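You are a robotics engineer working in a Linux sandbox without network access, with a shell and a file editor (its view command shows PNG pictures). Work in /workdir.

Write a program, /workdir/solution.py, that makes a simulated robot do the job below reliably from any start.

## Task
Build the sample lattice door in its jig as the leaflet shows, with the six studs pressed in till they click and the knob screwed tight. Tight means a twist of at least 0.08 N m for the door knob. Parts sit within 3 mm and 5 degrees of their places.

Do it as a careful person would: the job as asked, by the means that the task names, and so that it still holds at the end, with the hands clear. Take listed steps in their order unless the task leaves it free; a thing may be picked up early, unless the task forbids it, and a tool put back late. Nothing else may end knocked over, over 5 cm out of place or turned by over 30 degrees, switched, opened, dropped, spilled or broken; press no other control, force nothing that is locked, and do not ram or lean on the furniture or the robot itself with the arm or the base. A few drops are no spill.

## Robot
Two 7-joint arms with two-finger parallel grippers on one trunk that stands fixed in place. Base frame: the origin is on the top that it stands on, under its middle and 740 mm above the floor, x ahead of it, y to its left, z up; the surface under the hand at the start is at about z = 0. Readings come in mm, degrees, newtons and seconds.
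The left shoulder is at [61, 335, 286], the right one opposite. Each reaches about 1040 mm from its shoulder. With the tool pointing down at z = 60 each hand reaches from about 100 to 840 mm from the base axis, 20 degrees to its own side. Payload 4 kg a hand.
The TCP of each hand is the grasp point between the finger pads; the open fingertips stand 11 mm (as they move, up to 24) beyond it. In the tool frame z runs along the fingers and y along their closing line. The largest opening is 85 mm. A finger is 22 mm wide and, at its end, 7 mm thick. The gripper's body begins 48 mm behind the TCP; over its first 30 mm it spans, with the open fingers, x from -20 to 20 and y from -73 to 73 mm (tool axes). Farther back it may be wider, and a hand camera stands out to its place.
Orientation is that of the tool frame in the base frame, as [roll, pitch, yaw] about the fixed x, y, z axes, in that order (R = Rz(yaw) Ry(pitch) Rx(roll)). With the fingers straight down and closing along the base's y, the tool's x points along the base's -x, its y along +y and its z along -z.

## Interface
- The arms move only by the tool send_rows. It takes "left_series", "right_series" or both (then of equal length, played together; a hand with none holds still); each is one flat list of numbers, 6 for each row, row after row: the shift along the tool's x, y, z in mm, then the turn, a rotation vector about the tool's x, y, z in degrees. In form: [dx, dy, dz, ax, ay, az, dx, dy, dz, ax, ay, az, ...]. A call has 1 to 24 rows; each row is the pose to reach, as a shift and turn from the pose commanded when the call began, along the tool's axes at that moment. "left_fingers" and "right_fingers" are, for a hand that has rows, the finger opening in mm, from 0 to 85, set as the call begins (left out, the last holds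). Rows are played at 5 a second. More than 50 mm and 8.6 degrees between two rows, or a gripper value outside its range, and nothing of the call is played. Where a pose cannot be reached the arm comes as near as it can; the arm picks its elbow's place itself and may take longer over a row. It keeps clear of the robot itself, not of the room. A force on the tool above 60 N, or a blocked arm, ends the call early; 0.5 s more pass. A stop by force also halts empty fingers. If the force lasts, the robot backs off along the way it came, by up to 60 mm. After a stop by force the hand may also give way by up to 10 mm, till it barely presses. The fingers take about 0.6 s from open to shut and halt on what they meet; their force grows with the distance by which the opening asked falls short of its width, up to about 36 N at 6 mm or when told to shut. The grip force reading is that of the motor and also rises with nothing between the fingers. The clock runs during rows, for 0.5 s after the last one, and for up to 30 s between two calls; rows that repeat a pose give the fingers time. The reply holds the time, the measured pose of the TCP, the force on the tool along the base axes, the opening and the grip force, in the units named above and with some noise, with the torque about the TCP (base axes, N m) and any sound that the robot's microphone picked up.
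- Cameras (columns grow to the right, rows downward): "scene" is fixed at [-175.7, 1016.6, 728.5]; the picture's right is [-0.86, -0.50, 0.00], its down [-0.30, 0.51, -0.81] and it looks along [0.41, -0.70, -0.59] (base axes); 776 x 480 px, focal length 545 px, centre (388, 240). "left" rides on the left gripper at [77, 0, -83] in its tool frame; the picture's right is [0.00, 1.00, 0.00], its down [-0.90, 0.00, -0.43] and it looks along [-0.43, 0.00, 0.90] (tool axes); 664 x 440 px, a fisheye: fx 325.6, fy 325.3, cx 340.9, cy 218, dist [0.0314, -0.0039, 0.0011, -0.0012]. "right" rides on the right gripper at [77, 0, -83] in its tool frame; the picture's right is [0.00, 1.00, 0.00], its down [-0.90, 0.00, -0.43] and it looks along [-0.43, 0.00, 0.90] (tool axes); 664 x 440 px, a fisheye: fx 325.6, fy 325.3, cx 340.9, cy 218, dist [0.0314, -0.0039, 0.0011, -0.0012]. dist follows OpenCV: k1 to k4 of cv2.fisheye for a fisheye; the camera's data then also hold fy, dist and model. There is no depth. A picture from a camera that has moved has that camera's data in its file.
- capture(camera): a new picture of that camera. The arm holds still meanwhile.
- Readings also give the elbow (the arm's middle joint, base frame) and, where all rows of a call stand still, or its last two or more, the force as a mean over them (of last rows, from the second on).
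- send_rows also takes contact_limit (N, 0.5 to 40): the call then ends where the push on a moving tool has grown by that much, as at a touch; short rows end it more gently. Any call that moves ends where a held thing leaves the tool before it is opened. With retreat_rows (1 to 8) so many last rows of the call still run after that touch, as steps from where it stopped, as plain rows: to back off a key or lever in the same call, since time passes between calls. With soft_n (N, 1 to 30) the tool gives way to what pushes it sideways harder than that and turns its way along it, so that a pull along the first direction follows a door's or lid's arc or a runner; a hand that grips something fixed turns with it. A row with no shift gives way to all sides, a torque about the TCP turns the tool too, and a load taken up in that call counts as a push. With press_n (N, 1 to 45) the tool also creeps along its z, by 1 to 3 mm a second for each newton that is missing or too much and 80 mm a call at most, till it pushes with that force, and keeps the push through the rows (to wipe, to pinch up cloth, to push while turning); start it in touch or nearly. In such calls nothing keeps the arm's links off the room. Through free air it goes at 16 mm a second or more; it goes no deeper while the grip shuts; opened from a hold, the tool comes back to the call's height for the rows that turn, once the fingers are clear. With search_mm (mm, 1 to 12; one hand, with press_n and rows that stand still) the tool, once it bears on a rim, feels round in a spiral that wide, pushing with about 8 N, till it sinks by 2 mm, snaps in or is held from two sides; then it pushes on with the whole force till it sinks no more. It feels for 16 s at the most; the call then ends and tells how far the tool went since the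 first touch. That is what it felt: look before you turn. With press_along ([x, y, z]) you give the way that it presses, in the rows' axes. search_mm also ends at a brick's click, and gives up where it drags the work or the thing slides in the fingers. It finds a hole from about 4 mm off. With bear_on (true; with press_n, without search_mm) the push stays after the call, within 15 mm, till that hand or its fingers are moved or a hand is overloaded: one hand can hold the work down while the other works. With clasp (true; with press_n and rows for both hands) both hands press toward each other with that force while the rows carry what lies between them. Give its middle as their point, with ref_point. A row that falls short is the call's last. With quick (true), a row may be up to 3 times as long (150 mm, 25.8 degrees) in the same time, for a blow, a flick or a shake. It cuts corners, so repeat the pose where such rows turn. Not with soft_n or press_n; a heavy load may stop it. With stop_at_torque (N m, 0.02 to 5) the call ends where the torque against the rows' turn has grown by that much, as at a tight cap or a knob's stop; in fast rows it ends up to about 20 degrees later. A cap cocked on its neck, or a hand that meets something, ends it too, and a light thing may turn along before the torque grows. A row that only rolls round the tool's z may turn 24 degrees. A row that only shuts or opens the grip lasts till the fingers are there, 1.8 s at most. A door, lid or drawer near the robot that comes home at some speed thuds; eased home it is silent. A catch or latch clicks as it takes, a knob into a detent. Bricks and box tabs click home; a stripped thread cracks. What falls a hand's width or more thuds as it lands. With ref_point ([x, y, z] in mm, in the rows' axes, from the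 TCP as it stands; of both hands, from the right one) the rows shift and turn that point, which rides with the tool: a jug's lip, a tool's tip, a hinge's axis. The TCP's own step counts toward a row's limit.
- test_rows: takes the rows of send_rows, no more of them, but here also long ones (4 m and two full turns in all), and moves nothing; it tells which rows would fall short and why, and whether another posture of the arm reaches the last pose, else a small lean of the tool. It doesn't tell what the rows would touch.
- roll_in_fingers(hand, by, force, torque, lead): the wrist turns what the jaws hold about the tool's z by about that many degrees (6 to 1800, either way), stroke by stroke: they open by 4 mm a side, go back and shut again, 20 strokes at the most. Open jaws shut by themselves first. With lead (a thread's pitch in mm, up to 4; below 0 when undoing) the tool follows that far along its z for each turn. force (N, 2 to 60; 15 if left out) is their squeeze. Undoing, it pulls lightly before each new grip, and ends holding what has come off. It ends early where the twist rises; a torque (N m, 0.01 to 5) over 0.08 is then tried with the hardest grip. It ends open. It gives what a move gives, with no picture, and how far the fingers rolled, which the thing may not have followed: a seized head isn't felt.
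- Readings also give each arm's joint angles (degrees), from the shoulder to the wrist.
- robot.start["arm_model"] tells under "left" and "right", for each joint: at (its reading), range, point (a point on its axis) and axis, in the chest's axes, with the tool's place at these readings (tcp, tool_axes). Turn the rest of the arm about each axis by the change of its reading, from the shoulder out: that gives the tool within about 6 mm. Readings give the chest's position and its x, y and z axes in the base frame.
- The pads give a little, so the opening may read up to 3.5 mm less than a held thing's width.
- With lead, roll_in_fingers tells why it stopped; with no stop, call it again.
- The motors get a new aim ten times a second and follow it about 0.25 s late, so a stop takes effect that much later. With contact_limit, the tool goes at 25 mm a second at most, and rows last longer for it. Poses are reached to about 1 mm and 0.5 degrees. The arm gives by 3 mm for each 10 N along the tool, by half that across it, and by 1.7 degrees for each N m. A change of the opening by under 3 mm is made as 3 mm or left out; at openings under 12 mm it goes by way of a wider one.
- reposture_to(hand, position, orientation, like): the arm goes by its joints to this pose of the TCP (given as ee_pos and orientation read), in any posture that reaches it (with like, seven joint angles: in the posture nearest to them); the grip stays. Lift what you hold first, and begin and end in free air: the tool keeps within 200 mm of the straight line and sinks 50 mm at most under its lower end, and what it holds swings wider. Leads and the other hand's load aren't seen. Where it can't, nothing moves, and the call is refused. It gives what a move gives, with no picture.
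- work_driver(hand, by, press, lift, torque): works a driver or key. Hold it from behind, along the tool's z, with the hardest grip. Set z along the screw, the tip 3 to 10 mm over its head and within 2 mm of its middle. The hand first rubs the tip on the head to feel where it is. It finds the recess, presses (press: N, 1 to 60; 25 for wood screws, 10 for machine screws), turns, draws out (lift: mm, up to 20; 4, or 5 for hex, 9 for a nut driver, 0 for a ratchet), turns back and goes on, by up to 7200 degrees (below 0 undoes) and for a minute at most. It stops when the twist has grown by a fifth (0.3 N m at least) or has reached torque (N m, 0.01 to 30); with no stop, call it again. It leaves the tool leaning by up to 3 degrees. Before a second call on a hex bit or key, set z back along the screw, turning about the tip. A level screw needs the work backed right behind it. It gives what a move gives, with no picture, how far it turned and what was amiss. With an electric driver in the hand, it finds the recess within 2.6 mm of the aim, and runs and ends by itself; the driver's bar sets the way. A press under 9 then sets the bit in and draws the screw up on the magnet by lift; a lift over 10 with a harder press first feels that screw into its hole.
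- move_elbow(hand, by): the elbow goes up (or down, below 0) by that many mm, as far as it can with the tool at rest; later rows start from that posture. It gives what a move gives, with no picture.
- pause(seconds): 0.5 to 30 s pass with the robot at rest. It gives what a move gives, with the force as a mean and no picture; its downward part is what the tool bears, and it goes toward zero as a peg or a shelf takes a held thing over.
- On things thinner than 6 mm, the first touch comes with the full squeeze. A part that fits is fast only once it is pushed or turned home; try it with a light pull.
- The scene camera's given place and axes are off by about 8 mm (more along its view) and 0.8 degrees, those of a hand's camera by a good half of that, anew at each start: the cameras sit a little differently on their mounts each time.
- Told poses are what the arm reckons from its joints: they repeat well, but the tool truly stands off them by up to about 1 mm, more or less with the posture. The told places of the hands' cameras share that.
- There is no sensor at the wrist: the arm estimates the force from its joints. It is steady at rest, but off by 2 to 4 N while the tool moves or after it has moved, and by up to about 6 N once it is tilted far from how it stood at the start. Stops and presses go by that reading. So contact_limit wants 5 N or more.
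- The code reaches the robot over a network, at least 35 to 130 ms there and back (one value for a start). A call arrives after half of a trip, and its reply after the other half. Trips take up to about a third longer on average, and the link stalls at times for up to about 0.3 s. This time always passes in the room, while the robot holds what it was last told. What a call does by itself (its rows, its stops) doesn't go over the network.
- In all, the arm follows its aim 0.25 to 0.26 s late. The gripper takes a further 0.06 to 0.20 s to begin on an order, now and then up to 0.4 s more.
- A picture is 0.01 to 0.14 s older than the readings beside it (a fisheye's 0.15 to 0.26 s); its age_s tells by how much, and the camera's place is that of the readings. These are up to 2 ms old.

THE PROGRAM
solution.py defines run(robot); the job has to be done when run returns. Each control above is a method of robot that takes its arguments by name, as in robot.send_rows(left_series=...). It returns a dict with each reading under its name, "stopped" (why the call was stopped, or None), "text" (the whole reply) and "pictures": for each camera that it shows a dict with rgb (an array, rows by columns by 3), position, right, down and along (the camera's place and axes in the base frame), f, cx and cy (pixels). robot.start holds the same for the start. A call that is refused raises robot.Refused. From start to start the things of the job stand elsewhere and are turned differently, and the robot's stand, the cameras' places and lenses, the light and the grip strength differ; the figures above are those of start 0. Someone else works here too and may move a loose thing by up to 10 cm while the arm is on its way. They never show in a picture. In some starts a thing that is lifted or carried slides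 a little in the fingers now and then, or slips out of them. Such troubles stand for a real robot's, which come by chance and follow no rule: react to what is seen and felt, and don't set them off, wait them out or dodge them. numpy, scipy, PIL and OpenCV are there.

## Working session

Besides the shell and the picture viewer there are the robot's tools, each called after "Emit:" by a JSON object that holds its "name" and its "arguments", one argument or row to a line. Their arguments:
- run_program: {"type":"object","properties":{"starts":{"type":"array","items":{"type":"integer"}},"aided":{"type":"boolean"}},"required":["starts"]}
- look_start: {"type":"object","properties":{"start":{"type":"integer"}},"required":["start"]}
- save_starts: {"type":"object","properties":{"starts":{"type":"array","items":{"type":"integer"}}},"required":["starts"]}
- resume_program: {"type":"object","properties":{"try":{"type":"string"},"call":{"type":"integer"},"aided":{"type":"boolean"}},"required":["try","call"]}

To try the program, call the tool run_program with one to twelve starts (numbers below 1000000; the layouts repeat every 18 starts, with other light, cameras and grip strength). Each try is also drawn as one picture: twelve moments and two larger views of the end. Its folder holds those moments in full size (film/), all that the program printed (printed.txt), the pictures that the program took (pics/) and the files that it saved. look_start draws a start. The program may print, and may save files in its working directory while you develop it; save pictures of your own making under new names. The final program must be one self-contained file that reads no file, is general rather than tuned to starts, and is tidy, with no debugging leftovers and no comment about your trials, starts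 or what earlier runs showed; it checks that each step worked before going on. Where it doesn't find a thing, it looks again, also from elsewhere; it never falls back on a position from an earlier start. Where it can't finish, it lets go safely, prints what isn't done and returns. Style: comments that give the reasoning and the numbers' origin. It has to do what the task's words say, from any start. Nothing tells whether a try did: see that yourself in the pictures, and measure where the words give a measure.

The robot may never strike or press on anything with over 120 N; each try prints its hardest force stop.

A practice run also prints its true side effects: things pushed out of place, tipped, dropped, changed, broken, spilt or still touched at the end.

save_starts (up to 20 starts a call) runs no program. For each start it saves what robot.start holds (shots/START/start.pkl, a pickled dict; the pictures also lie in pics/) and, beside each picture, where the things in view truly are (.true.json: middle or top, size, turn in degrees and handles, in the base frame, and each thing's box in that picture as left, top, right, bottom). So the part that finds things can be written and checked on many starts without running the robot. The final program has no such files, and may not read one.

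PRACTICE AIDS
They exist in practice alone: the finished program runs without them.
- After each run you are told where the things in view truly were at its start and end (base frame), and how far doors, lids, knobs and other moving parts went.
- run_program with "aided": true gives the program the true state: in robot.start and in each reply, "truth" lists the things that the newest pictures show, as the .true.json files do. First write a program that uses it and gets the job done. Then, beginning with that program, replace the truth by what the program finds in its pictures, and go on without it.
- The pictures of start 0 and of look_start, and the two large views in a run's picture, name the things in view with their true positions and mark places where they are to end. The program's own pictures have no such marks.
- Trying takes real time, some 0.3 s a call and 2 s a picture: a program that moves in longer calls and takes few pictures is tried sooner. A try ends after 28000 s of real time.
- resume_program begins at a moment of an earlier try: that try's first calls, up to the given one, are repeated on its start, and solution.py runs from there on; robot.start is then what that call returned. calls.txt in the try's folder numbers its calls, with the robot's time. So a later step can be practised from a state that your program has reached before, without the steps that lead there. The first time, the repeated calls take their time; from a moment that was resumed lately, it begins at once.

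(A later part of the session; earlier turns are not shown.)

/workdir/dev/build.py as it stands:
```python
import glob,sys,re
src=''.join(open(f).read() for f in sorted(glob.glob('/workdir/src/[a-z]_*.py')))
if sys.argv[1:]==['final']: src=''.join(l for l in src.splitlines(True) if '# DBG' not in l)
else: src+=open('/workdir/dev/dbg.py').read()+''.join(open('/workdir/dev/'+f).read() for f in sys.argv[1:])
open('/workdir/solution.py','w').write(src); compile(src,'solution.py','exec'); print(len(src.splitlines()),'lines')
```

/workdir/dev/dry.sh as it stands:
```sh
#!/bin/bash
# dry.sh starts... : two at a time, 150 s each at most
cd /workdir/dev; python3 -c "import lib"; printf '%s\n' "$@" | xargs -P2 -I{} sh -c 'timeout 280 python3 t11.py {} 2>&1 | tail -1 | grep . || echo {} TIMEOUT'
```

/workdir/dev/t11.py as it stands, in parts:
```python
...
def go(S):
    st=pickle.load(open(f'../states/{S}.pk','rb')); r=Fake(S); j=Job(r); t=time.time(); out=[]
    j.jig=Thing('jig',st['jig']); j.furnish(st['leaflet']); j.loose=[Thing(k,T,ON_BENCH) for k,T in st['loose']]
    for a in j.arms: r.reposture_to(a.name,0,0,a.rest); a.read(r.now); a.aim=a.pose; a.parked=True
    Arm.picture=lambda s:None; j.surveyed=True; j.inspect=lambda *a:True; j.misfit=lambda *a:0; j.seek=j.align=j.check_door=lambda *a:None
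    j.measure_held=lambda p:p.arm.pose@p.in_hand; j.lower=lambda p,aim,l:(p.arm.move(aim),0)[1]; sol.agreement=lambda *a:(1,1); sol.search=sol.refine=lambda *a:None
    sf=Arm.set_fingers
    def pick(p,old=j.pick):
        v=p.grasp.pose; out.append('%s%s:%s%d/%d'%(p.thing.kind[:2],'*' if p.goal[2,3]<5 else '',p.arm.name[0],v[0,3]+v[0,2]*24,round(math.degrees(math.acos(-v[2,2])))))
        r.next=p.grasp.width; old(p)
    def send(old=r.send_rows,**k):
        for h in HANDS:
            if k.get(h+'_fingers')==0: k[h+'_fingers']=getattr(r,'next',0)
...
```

```bash
cd /workdir && ls states && sed -i 's/j.seek=j.align=j.check_door=lambda \*a:None/j.seek=j.align=lambda *a:None; j.check_door=lambda:True; j.press_home=lambda t:[j.touch(j.top_of(t,x*0.55*bounds(t.shape)[1][0]),28)[0].lift(30) for x in (1,-1)] and True/' dev/t11.py && python3 dev/build.py && cat dev/lib.py | head -30 && time bash dev/dry.sh 0 1 2 3
```

```text
0.pk
1.pk
10.pk
11.pk
12.pk
13.pk
14.pk
15.pk
16.pk
17.pk
2.pk
3.pk
4.pk
5.pk
6.pk
7.pk
8.pk
9.pk
2500 lines
import sys,glob,json,pickle,time
import numpy as np, cv2
np.set_printoptions(precision=2,suppress=True,linewidth=190)
_src=''.join(open(f).read() for f in sorted(glob.glob('/workdir/src/[a-z]_*.py')))
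_src+=open('/workdir/dev/dbg.py').read()
if open('/tmp/sol.py').read()!=_src: open('/tmp/sol.py','w').write(_src)
sys.path.insert(0,'/tmp')
from sol import *
import sol
def data(f):
    c=json.load(open(f.replace('.png','.json'))); c['rgb']=cv2.imread(f)[:,:,::-1].copy(); return c
def save(n,im): cv2.imwrite('/workdir/pics/'+n,np.clip(im,0,255).astype(np.uint8)[:,:,::-1])
def draw(p,things,sc=2,others=None,mask=True):
    im=cv2.resize(p.rgb,None,fx=sc,fy=sc,interpolation=cv2.INTER_CUBIC)
    if mask:
        cs,_=cv2.findContours(cv2.resize(p.usable,None,fx=sc,fy=sc,interpolation=cv2.INTER_NEAREST),cv2.RETR_LIST,cv2.CHAIN_APPROX_SIMPLE); cv2.drawContours(im,cs,-1,(255,0,255),1)
    for t in things:
        e=Edges(p,t,things if others is None else others)
        for u in e.pixels: cv2.circle(im,(int(((u[0]+.5)*sc-.5)*4),int(((u[1]+.5)*sc-.5)*4)),3,(0,0,255),-1,cv2.LINE_AA,2)
    return im
def crop(p,t,half=45,sc=3,others=()):
    u=p.project(t.pose[:3,3]); im=cv2.copyMakeBorder(draw(p,[t],sc,others),*[half*sc]*4,cv2.BORDER_CONSTANT)
    x,y=np.clip(u,0,np.array(p.rgb.shape[1::-1])-1).astype(int)*sc; return im[y:y+2*half*sc,x:x+2*half*sc]
def tile(ims,n):
    ims=list(ims); ims+=[np.zeros_like(ims[0])]*(-len(ims)%n); return np.vstack([np.hstack(ims[i:i+n]) for i in range(0,len(ims),n)])
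def run_pictures(run,final=True):
    """all hand pictures of a run, with the survey's last mounts"""
    d=f'/workdir/runs/{run}'; P=pickle.load(open(d+'/pics.pk','rb'))
    fs=[f for f in sorted(glob.glob(d+'/pics/*.png'),key=lambda f:int(f.split('/')[-1].split('_')[0])) if 'scene' not in f and not f.split('/')[-1].startswith('000')]
    try: M=dict(zip(HANDS,pickle.load(open(d+'/state.pk','rb'))['mounts']))
1 857 s 72 cpu 11 rep st*:l-2/0 st*:l0/4 hi:l0/0 Pl0 Pl0 lo:l65/32 Pr0 Pr12 ki:l0/0 Pl0 Pl6 he:l0/0 Pl0 Pl0 lo:l0/10 Pl0 Pl6 st:l5/18 st:l5/18 st:l5/18 st:l5/18 st*:l4/0 st:l5/18 st*:l4/0 st:l5/18 Pl0 Pl0 Pl0 Pl0 Pr6 Pr0 mu:l0/10 Pl0 Pl0 pa:l0/0 Pl0 Pl0 pa:l0/10 Pl0 Pl6 lo:l0/10 Pl0 Pr0 lo:r0/0 Pr0 Pr0 sh:r0/0 Pr0 Pr0 sh:r0/0 Pr0 Pr0 sh:r41/0 Pr0 Pr0 kn:r0/20 Kr0 Pr0
0 1018 s 108 cpu 25 rep st*:l11/0 st*:r-2/0 lo:r0/0 Pr0 Pr0 hi:l0/0 Pl0 Pl0 he:l0/10 Pl0 Pl0 lo:l-20/0 Pl0 Pl0 ki:r38/0 Pr0 Pr0 st:l5/18 st:l5/18 st:l5/18 st:l5/18 st:r5/18 st*:l9/40 st:r5/18 Pr0 Pr0 Pr0 Pr0 Pr0 Pr0 mu:l0/20 Pl0 Pl0 pa:l0/0 Pl0 Pl0 pa:r0/45 Pr0 Pr0 lo:r0/0 Pr0 Pr0 lo:r0/0 Pr0 Pr0 sh:r0/0 Pr0 Pr0 sh:r0/10 Pr0 Pr0 sh:l41/20 Pl0 Pl0 kn:l0/0 Kr0 Pr0
2 848 s 66 cpu 11 rep st*:l4/0 hi:l0/0 Pl0 Pl0 lo:l0/10 Pl0 Pr0 ki:l0/10 Pl0 Pl6 he:l0/10 Pl0 Pl0 lo:l0/10 Pl0 Pr0 st:l5/18 st:l5/18 st:l5/18 st:l5/18 st:l2/30 st*:l-1/55 st:l2/30 Pl0 Pl0 Pl0 Pr6 Pr0 Pr0 mu:l0/10 Pl0 Pl0 pa:l0/0 Pl0 Pl0 pa:l0/20 Pr0 Pr0 lo:r0/0 Pr0 Pr0 lo:r0/0 Pr0 Pr0 sh:r0/0 Pr0 Pr0 sh:r0/10 Pr0 Pr0 sh:r0/10 Pr0 Pr0 kn:r0/10 Kr0 Pr0
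3 820 s 110 cpu 9 rep lo:r0/0 Pl0 Pl0 hi:l0/0 Pl0 Pl0 he:l0/10 Pl0 Pl0 lo:l0/10 Pl0 Pl0 ki:l0/10 Pl0 Pl0 st:l5/18 st:l5/18 st:l2/30 st:l5/18 st*:l-2/1 st:l2/30 st*:l11/45 st:l5/18 Pl0 Pl0 Pl0 Pl0 Pl0 Pl0 mu:l0/0 Pl0 Pl0 pa:r0/10 Pr0 Pr0 pa:r0/20 Pr0 Pr0 lo:r0/0 Pr0 Pr0 lo:r0/0 Pr0 Pr0 sh:r0/0 Pr0 Pr0 sh:r0/10 Pr0 Pr0 sh:r0/20 Pr0 Pr0 kn:r0/10 Kl0 Pl0
real	3m40.891s
user	5m54.794s
sys	0m0.958s
```

```bash
cd /workdir && cat src/b_shapes.py src/d_finding.py
```

```text
# ---------------------------------------------------------------------------
# Shapes of the things
# ---------------------------------------------------------------------------

def as_boxes(boxes):
    return np.sort(np.array(boxes, float).reshape(-1, 3, 2), axis=2)


def boxes_round(pose, boxes):
    """The upright boxes that hold these ones when they are moved to that pose."""
    corners = apply(pose, [grid_of(*box) for box in boxes])
    return np.stack([corners.min(1), corners.max(1)], -1)


def centre_of(boxes):
    return np.average(boxes.mean(2), 0, np.diff(boxes)[..., 0].prod(1))


class Blocks:
    """A union of boxes (x0, x1, y0, y1, z0, z1) in the frame `axis`, with round holes (x, y, z) in its top faces."""

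    def __init__(self, boxes, holes=(), pitch=2.5):
        self.axis, self.blocks = at(), as_boxes(boxes)
        self.boxes = self.blocks
        self.holes = np.array(holes, float).reshape(-1, 3)
        axes, points, tangents = np.eye(3), [], []
        for box, axis, side_i, side_j in itertools.product(self.blocks, range(3), (0, 1), (0, 1)):
            i, j = (axis + 1) % 3, (axis + 2) % 3
            span = box[axis, 1] - box[axis, 0] - 2
            count = max(1, int(span / pitch))
            edge = np.zeros((count, 3))
            edge[:, axis] = box[axis, 0] + 1 + (np.arange(count) + 0.5) / count * span
            edge[:, i], edge[:, j] = box[i, side_i], box[j, side_j]
            # A real edge has material in one of the four quarters round it, or in three.
            filled = sum(self.contains(edge + 0.2 * (a * axes[i] + b * axes[j])).astype(int)
                         for a in (-1, 1) for b in (-1, 1))
            points += list(edge[filled % 2 == 1])
            tangents += [axes[axis]] * int((filled % 2).sum())
        for hole, angle in itertools.product(self.holes, np.arange(12) * math.pi / 6):
            points.append(hole + HOLE_RADIUS * np.array([math.cos(angle), math.sin(angle), 0]))
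            tangents.append([-math.sin(angle), math.cos(angle), 0])
        points, first = np.unique(np.round(points, 2), axis=0, return_index=True)
        self.points, self.tangents = points, np.array(tangents)[first]

    def contains(self, points):
        points = points[:, None]
        return ((points > self.blocks[..., 0]) & (points < self.blocks[..., 1])).all(2).any(1)

    def outline(self, eye):
        points = apply(self.axis, self.points)
        seen = ~self.hides(points, eye)
        return points[seen], self.tangents[seen] @ self.axis[:3, :3].T

    def hides(self, points, eye, margin=-0.05):
        points, eye = apply(inverse(self.axis), points), apply(inverse(self.axis), eye)
        way = unit(eye - points)[:, None]
        way = np.where(np.abs(way) < 1e-9, 1e-9, way)
        near = (self.blocks[..., 0] - margin - points[:, None]) / way
        far = (self.blocks[..., 1] + margin - points[:, None]) / way
        enter, leave = np.minimum(near, far).max(2), np.maximum(near, far).min(2)
        return ((leave > enter) & (leave > 0)).any(1)


class Turned:
    """A solid of revolution about the z of the frame `axis`, with a profile (radius, z) from the bottom up."""

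    def __init__(self, profile, boxes, axis=at()):
        self.profile, self.axis, self.boxes = np.array(profile, float), axis, as_boxes(boxes)

    def contains(self, points, margin=0.0):
        radii, heights = self.profile.T
        limit = np.interp(points[..., 2], heights + 1e-6 * np.arange(len(heights)), radii)
        return ((np.hypot(points[..., 0], points[..., 1]) < limit + margin)
                & (points[..., 2] > heights[0] - margin) & (points[..., 2] < heights[-1] + margin))

    def outline(self, eye):
        """The silhouette: where the line of sight grazes a flank or a rim."""
        eye = apply(inverse(self.axis), eye)
        bearing, distance = math.atan2(eye[1], eye[0]), max(math.hypot(eye[0], eye[1]), 1e-6)
        points, tangents = [], []
        for start, end in zip(self.profile, self.profile[1:]):
            along = unit(end - start)
            cosine = (start[0] - along[0] / (along[1] + 1e-9) * (start[1] - eye[2])) / distance
            if abs(cosine) < 1:
                count = max(1, int(length(end - start) / 1.2))
                for k, side in itertools.product(range(count), (-1, 1)):
                    r, z = start + (end - start) * (k + 0.5) / count
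                    angle = bearing + side * math.acos(cosine)
                    points.append((r * math.cos(angle), r * math.sin(angle), z))
                    tangents.append((along[0] * math.cos(angle), along[0] * math.sin(angle), along[1]))
        for r, z in self.profile[self.profile[:, 0] > 0]:
            for angle in np.linspace(0, 2 * math.pi, int(4 * r) + 4, endpoint=False):
                points.append((r * math.cos(angle), r * math.sin(angle), z))
                tangents.append((-math.sin(angle), math.cos(angle), 0))
        points, tangents = np.array(points), np.array(tangents)
        sight = points[:, None] + unit(eye - points)[:, None] * np.arange(-30, 30, 0.4)[:, None]
        grazing = ~self.contains(sight, -0.08).any(1)
        points, tangents, sight = points[grazing], tangents[grazing], sight[grazing]
        # All tangents get the same sense round the silhouette, so that inside and outside are known.
        beside = 0.6 * unit(np.cross(eye - points, tangents))[:, None]
        wrong = self.contains(sight + beside).sum(1) < self.contains(sight - beside).sum(1)
        return apply(self.axis, points), np.where(wrong[:, None], -tangents, tangents) @ self.axis[:3, :3].T

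    def hides(self, points, eye, margin=-0.05):
        points, eye = apply(inverse(self.axis), points), apply(inverse(self.axis), eye)
        way = unit(eye - points)
        nearest = ((np.array([0, 0, self.profile[:, 1].mean()]) - points) * way).sum(1)
        reach = np.maximum(nearest[:, None] + np.arange(-20, 20, 1.0), 0)
        return self.contains(points[:, None] + way[:, None] * reach[..., None], margin).any(1)


def between(start, end, centres, width):
    """The stretches that remain of start..end when notches of that width are cut out."""
    ends = [start] + [centre + side * width / 2 for centre in centres for side in (-1, 1)] + [end]
    return list(zip(ends[::2], ends[1::2]))


# All sizes below were measured on the parts with the hand cameras.  The door's frame has its origin
# in the middle of the jig, x toward the head rail and y toward the hinge stile.  Each part's frame
# lies in the middle of its underside, with x along its length.
HOLE_RADIUS = 2.7
BOARD_TOP = 12.0
LAP_FLOOR = 10.0  # laps, pockets and ledges all lie at half the frame's thickness
FRAME_TOP = 20.0
STILE_Y = 71.0
RAIL_X = (-156.0, -45.0, 156.0)  # kick, lock and head rail
BAR_Y = (-20.0, 20.0)
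BAR_X = (12.25, 55.5, 98.75)
PANEL_X, LATTICE_X = -100.5, 55.5
PIN_X, PIN_Y, PIN_TOP = -6.0, -2.8, 31.0
STUD_SHANK, STUD_HEAD = 16.2, 12.0
STUD_AXIS = at(z=7) @ ry(90)  # a stud's frame is that of a lying one, with x from the shank to the head
KNOB_AXIS = at(z=12) @ ry(90) @ at(z=-14.5)  # likewise for a knob that has fallen over


def jig_shape():
    boxes = [(-190, 190, -100, 100, 0, BOARD_TOP),
             (-128, -73, -56.7, 56.7, 11, 16), (-15, 126.2, -56.7, 56.7, 11, 16)]  # the white pads
    for s in (-1, 1):  # the fences
        boxes += [(s * 170.3, s * 185, -82.5, 82.5, 11, 15),
                  (-130.5, -69.5, s * 85.3, s * 99.5, 11, 15), (29.5, 90.5, s * 85.3, s * 99.5, 11, 15)]
    return Blocks(boxes, pitch=4)


def stile_shape(inner):
    """inner: the side (+1 or -1 along y) that has the pockets for the short bars."""
    boxes = [(-170, 170, -14, 14, 0, LAP_FLOOR), (-141.7, -59.4, -14, 14, 1, FRAME_TOP),
             (-30.5, 141.7, -14 * inner, 7.2 * inner, 1, FRAME_TOP)]
    boxes += [(a, b, -14, 14, 1, FRAME_TOP) for a, b in between(-30.5, 141.7, BAR_X, 10.8)]
    if inner > 0:
        boxes.append((PIN_X - 2, PIN_X + 2, PIN_Y - 2, PIN_Y + 2, 1, PIN_TOP))
    return Blocks(boxes, [(x, 0, LAP_FLOOR) for x in RAIL_X])


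def rail_shape(right_side, left_side):
    """Each long side (-y, +y) is "plain" or takes the "muntin" (with the panels' ledge) or the "bars"."""
    boxes = [(-56.8, 56.8, -14, 14, 0, LAP_FLOOR), (-85, 85, -7.2, 7.2, LAP_FLOOR, FRAME_TOP)]
    for s, kind in ((-1, right_side), (1, left_side)):
        centres, width = {"plain": ((), 0), "muntin": ((0,), 16.4), "bars": (BAR_Y, 10.8)}[kind]
        boxes += [(a, b, 0, s * 14, LAP_FLOOR, FRAME_TOP) for a, b in between(-85, 85, centres, width)]
        if kind == "muntin":
            boxes.append((-56.8, 56.8, 0, s * 19, 0, LAP_FLOOR))
    return Blocks(boxes, [(s * STILE_Y, 0, FRAME_TOP) for s in (-1, 1)])


SHAPES = {
    "hinge stile": stile_shape(-1),
    "lock stile": stile_shape(1),
    "kick rail": rail_shape("muntin", "plain"),
    "lock rail": rail_shape("bars", "muntin"),
    "head rail": rail_shape("plain", "bars"),
    "muntin": Blocks([(-47.7, 47.7, -8, 8, 0, 12)]),
    "panel": Blocks([(-41, 41, -24, 24, 0, 6), (-31.8, 31.8, -14.8, 14.8, 1, 17)]),
    "long bar": Blocks([(-93, 93, -5, 5, 0, 5.6)] + [
        (a, b, -5, 5, 1, 12) for a, b in between(-93, 93, (-43.25, 0, 43.25), 11.2)], pitch=2),
    "short bar": Blocks([(-63.6, 63.6, -5, 5, 5.6, 12)] + [
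        (a, b, -5, 5, 0, 11) for a, b in between(-63.6, 63.6, BAR_Y, 11)], pitch=2),
    "stud": Turned([(0, -STUD_SHANK), (1.4, -STUD_SHANK), (2.8, -13.5), (2.8, 0), (6.8, 0), (6.8, 7), (6, 9.8),
                    (3.5, 11.5), (0, STUD_HEAD)],
                   [(-STUD_SHANK, 0, -2.8, 2.8, 4.2, 9.8), (0, STUD_HEAD, -6.8, 6.8, 0, 13.8)], STUD_AXIS),
    "knob": Turned([(0, 0), (6, 0), (6, 14.5), (12, 14.5), (12, 24.5), (10, 26.8), (5.5, 28.5), (0, 29)],
                   [(-6, 6, -6, 6, 0, 14.5), (-12, 12, -12, 12, 14.5, 29)]),
    # The studs' empty rack is no part of the door, but it lies among the parts and resembles them.
    "rack": Blocks([(-111, 111, -16, 16, 0, 20)]),
    "jig": jig_shape(),
    "leaflet": Blocks([(-210, 210, 0, 0.5, 0, 297)], pitch=6),  # an A3 sheet on a stand
}


def bounds(shape):
    return shape.boxes.min((0, 2)), shape.boxes.max((0, 2))


@functools.lru_cache(None)
def rolls_of(kind):
    """The angles about its length at which a thing can lie: on those sides of its hull that have its weight over them."""
    if isinstance(SHAPES[kind], Turned):
        return (0, 90) if kind == "knob" else (0,)
    boxes = SHAPES[kind].boxes
    hull = cv2.convexHull(np.vstack([grid_of(*box[1:]) for box in boxes]).astype(np.float32))[:, 0]
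    sides = np.roll(hull, -1, 0) - hull
    # The weight's place is good to a millimetre.  Nothing balances on the pin's end, which is 4 mm wide.
    over = np.abs(((centre_of(boxes)[1:] - hull - sides / 2) * unit(sides)).sum(1)) < length(sides) / 2 + 1
    rolls = [-round(math.degrees(math.atan2(z, y))) for y, z in sides[over & (length(sides) > 7)]]
    # A plain block is the same either way up.
    return (0, 90) if len(boxes) == 1 else tuple(sorted(rolls, key=abs))


@functools.lru_cache(None)
def shape_of(kind, roll):
    """The shape of a thing that has rolled over by that angle, again with a level frame under its middle."""
    shape = copy.copy(SHAPES[kind])
    if roll:
        rolled = boxes_round(rx(roll), shape.boxes)
        shape.axis = KNOB_AXIS if kind == "knob" else at(0, -centre_of(rolled)[1], -rolled[:, 2].min()) @ rx(roll)
        shape.boxes = boxes_round(shape.axis, shape.boxes)
    return shape


def fingertip(opening):
    """How far the fingertips stand beyond the TCP: they swing forward as they close (found by touch)."""
    return float(np.interp(opening, (0, 14, 28, 45, 65, 85), (24.8, 25.0, 24.4, 22.6, 18.6, 11.7)))


def finger_boxes(opening):
    """Both fingers with their linkages, as boxes in the tool frame (one hand seen by the other's camera)."""
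    y, tip = opening / 2, fingertip(opening)
    one = np.array([(-11, 11, y, y + 7, tip - 38, tip),
                    (-8, 8, y + 6, y + 13.5, tip - 38, tip - 9),
                    (-14, 14, y, y + 28, tip - 56, tip - 33),
                    (-20, 20, y + 2, y + 14, -60, tip - 40),
                    (-19, 19, y + 12, 64 + y / 3.5, -72, tip - 56),
                    (-38, 38, 0, 40, -100, -72)])
    return np.vstack([one, one * (1, 1, -1, -1, 1, 1)])


# ---------------------------------------------------------------------------
# Finding things on the bench
# ---------------------------------------------------------------------------

class Family:
    """Kinds of things with one outline (length, width) and one range of yellowness against the bench.

    turns: the ways round that this outline leaves open.  leeway: how far off the outline may place the thing.
    """

    def __init__(self, kinds, outline, yellow, turns=(0,), leeway=(6, 6, 0, 0, 0, 3)):
        self.kinds, self.outline, self.yellow = kinds, outline, yellow
        self.turns, self.leeway = turns, leeway


LIGHT, DARK, BRASS, ANY = (0.07, 0.6), (-0.2, 0.2), (0.17, 3), (-3, 3)
JIG_FAMILY = Family(("jig",), (380, 200), ANY)
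# Large before small: a short part's outline also fits into a long one's.
FAMILIES = (
    Family(("hinge stile", "lock stile"), (340, 28), LIGHT, (0, 180)),
    Family(("rack",), (222, 32), LIGHT),
    Family(("kick rail", "lock rail", "head rail"), (170, 28), LIGHT, (0, 180)),
    Family(("panel",), (82, 48), DARK, leeway=(6, 6, 0, 0, 0, 5)),
    Family(("muntin",), (95, 16), LIGHT, leeway=(6, 5, 0, 0, 0, 4)),
    Family(("long bar",), (186, 10), DARK, leeway=(7, 4, 0, 0, 0, 2)),
    Family(("short bar",), (127, 10), DARK, leeway=(7, 4, 0, 0, 0, 3)),
    Family(("stud",), (28, 10), BRASS, (0, 180), (7, 4, 0, 0, 0, 24)),
    Family(("knob",), (20, 20), BRASS, leeway=(10, 10, 0, 0, 0, 0)),
)
FAMILY_OF = {kind: family for family in FAMILIES for kind in family.kinds}
ON_BENCH = (5, 5, 0.3, 0.2, 0.1, 10)  # the spread of a thing that lies flat
PROPPED = (5, 5, 2, 4, 1.5, 10)  # and of one that lies on other things
LEAFLET_ON_STAND = at(z=6) @ rx(-30)
COLUMNS = np.array([(60, 330), (60, -330), (0, 0)])  # the arms' feet and the mast hide what lies behind them


def sharpness(picture, points):
    """How good a look the camera has at these points: near and steep is best."""
    sight = picture.eye - points
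    quality = np.maximum(sight[..., 2], 0) / length(sight) ** 2 * 300
    for column in COLUMNS:
        to_column, way = column - points[..., :2], sight[..., :2]
        along = np.clip((to_column * way).sum(-1) / (length(way) ** 2 + 1e-6), 0, 1)
        quality = quality * (length(to_column - along[..., None] * way) > 47)
    return quality


def best_pictures(pictures, thing, count=3):
    def worth(picture):
        points = np.vstack([thing.corners, thing.place])
        return (picture.shows(picture.project(points)) * sharpness(picture, points) ** 0.5).mean()
    return sorted(pictures, key=worth, reverse=True)[:count]


class TopView:
    """The pictures merged into one view from above, on a square round the given pose."""

    HEIGHT = 6.0  # every part has wood or brass at about this height

    def __init__(self, pictures, middle, half, cell):
        self.middle, self.cell = middle, cell
        ticks = np.arange(-half, half + cell / 2, cell)
        x, y = np.meshgrid(ticks, ticks)
        self.points = apply(middle, np.dstack([x, y, np.full_like(x, self.HEIGHT)]))
        sums, self.seen = np.zeros(x.shape + (4,), np.float32), np.zeros(x.shape)
        for picture in pictures:
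            pixels = picture.project(self.points)
            colours = picture.sample(picture.colours, pixels)
            quality = picture.shows(pixels) * sharpness(picture, self.points)
            self.seen = np.maximum(self.seen, quality)
            # Bare bench is proof of an empty place, while anything else may only stand in the line of sight.
            weight = quality ** 4 * (4 - 3 * colours[..., 0])
            sums += weight[..., None] * np.dstack([colours, np.ones_like(weight)])
        self.covered, self.red, self.yellow = np.moveaxis(sums[..., :3] / (sums[..., 3:] + 1e-9), -1, 0)
        self.covered[self.seen < 0.2] = 0.5

    def under(self, pose, outline):
        mask = np.zeros(self.seen.shape, np.uint8)
        corners = np.array([(-1, -1, 0), (1, -1, 0), (1, 1, 0), (-1, 1, 0)]) * (*outline, 0) / 2
        cells = apply(inverse(self.middle) @ pose, corners)[:, :2] / self.cell + len(mask) // 2
        return cv2.fillConvexPoly(mask, np.round(cells).astype(np.int32), 1) > 0

    def erase(self, thing):
        self.covered[self.under(thing.pose, 2 * np.abs(thing.shape.boxes[:, :2]).max((0, 2)) + 3)] = 0.15

    def proposals(self, family, count, allowed):
        """(score, pose) where the family's outline is filled and has bare bench round it, best first."""
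        # A part may reach over onto the grey table, which is not green either, but less red than any wood.
        image = (self.covered * np.clip(0.4 + 2.5 * (self.red + self.yellow / 2), 0.5, 1)).astype(np.float32)
        image = self.covered.astype(np.float32) if family.yellow == ANY else image
        size, centre = len(image), len(image) // 2
        long, wide = (2 * round(side / self.cell / 2 - 0.5) + 1 for side in family.outline)
        rim = max(2, round(6 / self.cell))
        found = []
        for angle in np.arange(0, 180, np.clip(500 / family.outline[0], 2.5, 15)):
            turned = cv2.warpAffine(image, cv2.getRotationMatrix2D((centre, centre), angle, 1), (size, size))
            score = cv2.blur(turned, (long, wide))
            for axis, (side, strip) in enumerate(((wide, (long, rim)), (long, (rim, wide)))):
                beside, away = cv2.blur(turned, strip), side // 2 + rim
                score -= (np.roll(beside, away, axis) + np.roll(beside, -away, axis)) / 4
            peaks = (score > 0.4) & (score >= cv2.dilate(score, np.ones((7, 7), np.uint8)))
            found += [(score[i, j], self.middle @ rz(angle) @ at((j - centre) * self.cell, (i - centre) * self.cell))
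                      for i, j in np.argwhere(peaks)]
        poses, tried = [], []
        for score, pose in sorted(found, key=lambda entry: -entry[0])[:3000]:
            if len(poses) == count:
                break
            if not allowed(pose) or any((np.abs(apply(back, pose[:3, 3])[:2]) < np.add(family.outline, 8) / 2).all()
                                        for back in tried):
                continue
            tried.append(inverse(pose))
            inside = self.under(pose, np.subtract(family.outline, 3))
            if family.yellow[0] < self.yellow[inside].mean() < family.yellow[1] and self.red[inside].mean() > 0.1:
                poses.append((score, pose))
                trace("   proposal", family.kinds[0], round(score, 2), pose[:2, 3], self.yellow[inside].mean())  # DBG
        return poses

    def leaflet_foot(self):
        """Roughly the middle of the leaflet's lower edge, which stands some 210 mm behind the jig's middle."""
        along = np.linspace(-200, 200, 41)
        inside = grid_of(along, (5, 12), (0,))
        outside = np.vstack([grid_of(along, (-6,), (0,)), grid_of((-218, 218), np.linspace(0, 20, 8), (0,))])

        def contrast(pose):
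            cells = (apply(pose, points)[:, :2] / self.cell + len(self.seen) // 2 for points in (inside, outside))
            within, without = (self.covered[tuple(cell.astype(int).T[::-1])].mean() for cell in cells)
            return within - without

        places = grid_of(np.arange(-140, 141, 10), np.arange(160, 270, 5), np.arange(-12, 12.1, 1.5))
        return self.middle @ max((flat(*place) for place in places), key=contrast)


def fit_leaflet(pictures, foot):
    leaflet = Thing("leaflet", foot @ LEAFLET_ON_STAND, (15, 4, 3, 0.2, 0.6, 1))
    search(pictures, leaflet, (), (24, 4, 0, 0, 0, 0))
    refine(pictures, [leaflet], [leaflet], (), (6, 4, 3, 2))
    return leaflet.pose


def settled(thing, ground):
    """The pose in which a level thing would come to rest on this ground: with its weight as low as it can be."""
    boxes, (low, high) = thing.shape.boxes, bounds(thing.shape)
    middle = centre_of(boxes) * (1, 0, 0)
    # 3 mm in from its edges, so that a thing which only touches another is not taken to lie on it.
    sole = grid_of(np.linspace(low[0] + 3, high[0] - 3, 25), np.linspace(low[1] + 3, high[1] - 3, 3), (0,))
    within = ((sole[:, None, :2] >= boxes[:, :2, 0]) & (sole[:, None, :2] <= boxes[:, :2, 1])).all(2)
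    heights = ground.tops(apply(thing.pose, sole)) - np.where(within, boxes[:, 2, 0], np.inf).min(1)
    slopes = grid_of(np.linspace(-0.4, 0.4, 161), np.linspace(-0.4, 0.4, 9))
    middles = (heights - slopes @ (sole - middle)[:, :2].T).max(1)
    best = np.argmin(middles + length(slopes))
    pitch, roll = np.degrees(np.arctan(slopes[best]))
    return thing.pose @ at(*middle + (0, 0, middles[best])) @ ry(-pitch) @ rx(roll) @ at(*-middle)


def fitted(views, thing, others, leeway):
    """The level thing fitted to the views: flat on the bench, or propped up by others if that agrees better."""
    search(views, thing, others, leeway)
    refine(views, [thing], [thing], others, (3, 2, 2))
    ground = solids_of(others)
    if settled(thing, ground)[2, 3] < 1:
        return thing
    propped = Thing(thing.kind, settled(thing.moved(thing.expected), ground), PROPPED, thing.roll)
    search(views, propped, others, leeway)
    propped.expect(settled(propped.moved(flat(*propped.place[:2], yaw_of(propped.pose))), ground), PROPPED)
    search(views, propped, others, (3, 2, 5, 6, 3, 1))
    refine(views, [propped], [propped], others, (3, 2, 2))
    return max(thing, propped, key=lambda fit: agreement(views, fit, others)[1])


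def identify(pictures, family, pose, others, kinds=None, rolls=(0,)):
    """Fit each kind of the family near the pose, in each way that it may lie.

    Gives the best fit, its agreement, and its lead in evidence over any other kind or way round.
    """
    level, kinds, fits = flat(*pose[:2, 3], yaw_of(pose)), kinds or family.kinds, []
    views = best_pictures(pictures, Thing(kinds[0], level))
    for roll in rolls:
        guess = Thing(kinds[0], level, ON_BENCH, roll)
        if isinstance(guess.shape, Turned):
            turns, leeway = (range(0, 360, 45), (8, 8, 0, 0, 0, 22)) if roll else (family.turns, family.leeway)
            fits += [fitted(views, guess.moved(level @ rz(turn)), others, leeway) for turn in turns]
            continue
        # Wooden parts of a family differ by a few pockets only.  At one and the same pose all else cancels out.
        guess = fitted(views, guess, others, family.leeway)
        for _ in range(2):
            variants = [Thing(kind, guess.pose @ rz(turn), guess.spread, roll) for kind in kinds for turn in family.turns]
            if len(variants) > 1:
                guess = max(variants, key=lambda fit: agreement(views, fit, others)[1])
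                guess = guess.moved(guess.pose)
                refine(views, [guess], [guess], others, (3, 2))
        fits += variants
    # Where the evidence is even, a thing is more likely upright.
    ratings = sorted(((evidence - 3 * bool(fit.roll), quality, fit) for fit in fits
                      for quality, evidence in [agreement(views, fit, others)]), key=lambda rating: -rating[0])
    trace("   fits", [(t.kind[:4], t.roll, round(e), round(float(q), 2)) for e, q, t in ratings[:4]])  # DBG
    evidence, quality, thing = ratings[0]
    return thing, quality, evidence - ratings[1][0] if len(ratings) > 1 else math.inf


def likely_places(picture, lost, others, radius, count):
    """Level poses within the radius at which the picture has the lost thing's edges, even on top of other things."""
    # The edges of the things that are known are no sign of this one.
    known = np.zeros(picture.usable.shape, np.uint8)
    for edges in edges_of([picture], others, others):
        for pixel, along in zip(edges.pixels, edges.along):
            cv2.line(known, *(np.round(pixel + side * 3 * along).astype(int).tolist() for side in (-1, 1)), 1, 3)
    rest = copy.copy(picture)
    rest.slopes = tuple(slopes * (1 - known[..., None]) for slopes in picture.slopes)
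    centre, (long, wide) = at(*lost.place[:2]), FAMILY_OF[lost.kind].outline
    view = TopView([picture], centre, radius + long, 2)
    tops, found = solids_of(others).tops(view.points), []
    for angle in np.arange(0, 360 if long < 30 else 180, np.clip(200 / long, 1.2, 15)):
        pose = centre @ rz(angle)
        shifts = apply(rz(angle), grid_of(*(np.arange(-radius, radius, max(1.6, side / 25)) for side in (long, wide)), (0,)))
        spine = shifts[:, None] + np.linspace(-0.4, 0.4, 7)[:, None] * long * pose[:3, 0]
        cells = tuple(np.clip(spine[..., k] / 2 + len(tops) / 2, 0, len(tops) - 1).astype(int) for k in (1, 0))
        shifts[:, 2] = (tops[cells][:, :4].max(1) + tops[cells][:, 3:].max(1)) / 2
        shifts = shifts[(view.covered[cells].mean(1) > 0.6) & (length(shifts[:, :2]) < radius)]
        edges = Edges(rest, lost.moved(pose), ())
        for samples, keep in ((14, 150), (90, 3)) if len(shifts) and edges.count else ():
            chosen = slice(None, None, 1 + edges.count // samples)
            scores = np.concatenate([edges.support(rest.project(edges.points[chosen] + part[:, None]), chosen).mean(1)
                                     for part in np.array_split(shifts, 1 + len(shifts) // 20000)])
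            best = np.argsort(-scores)[:keep]
            shifts = shifts[best]
            found += [(score, at(*shift) @ pose) for score, shift in zip(scores[best], shifts) if keep == 3]
    poses = []
    for _, pose in sorted(found, key=lambda entry: -entry[0]):
        steps = [np.abs(step_between(pose, other)) for other in poses]
        if len(poses) < count and not any(step[0] < 7 and step[1] < 4 and step[5] < 600 / long for step in steps):
            poses.append(pose)
    return poses
```

```bash
cd /workdir && python3 dev/build.py && rm -rf /tmp/src_020 && cp -r src /tmp/src_020
```

```text
2500 lines
```

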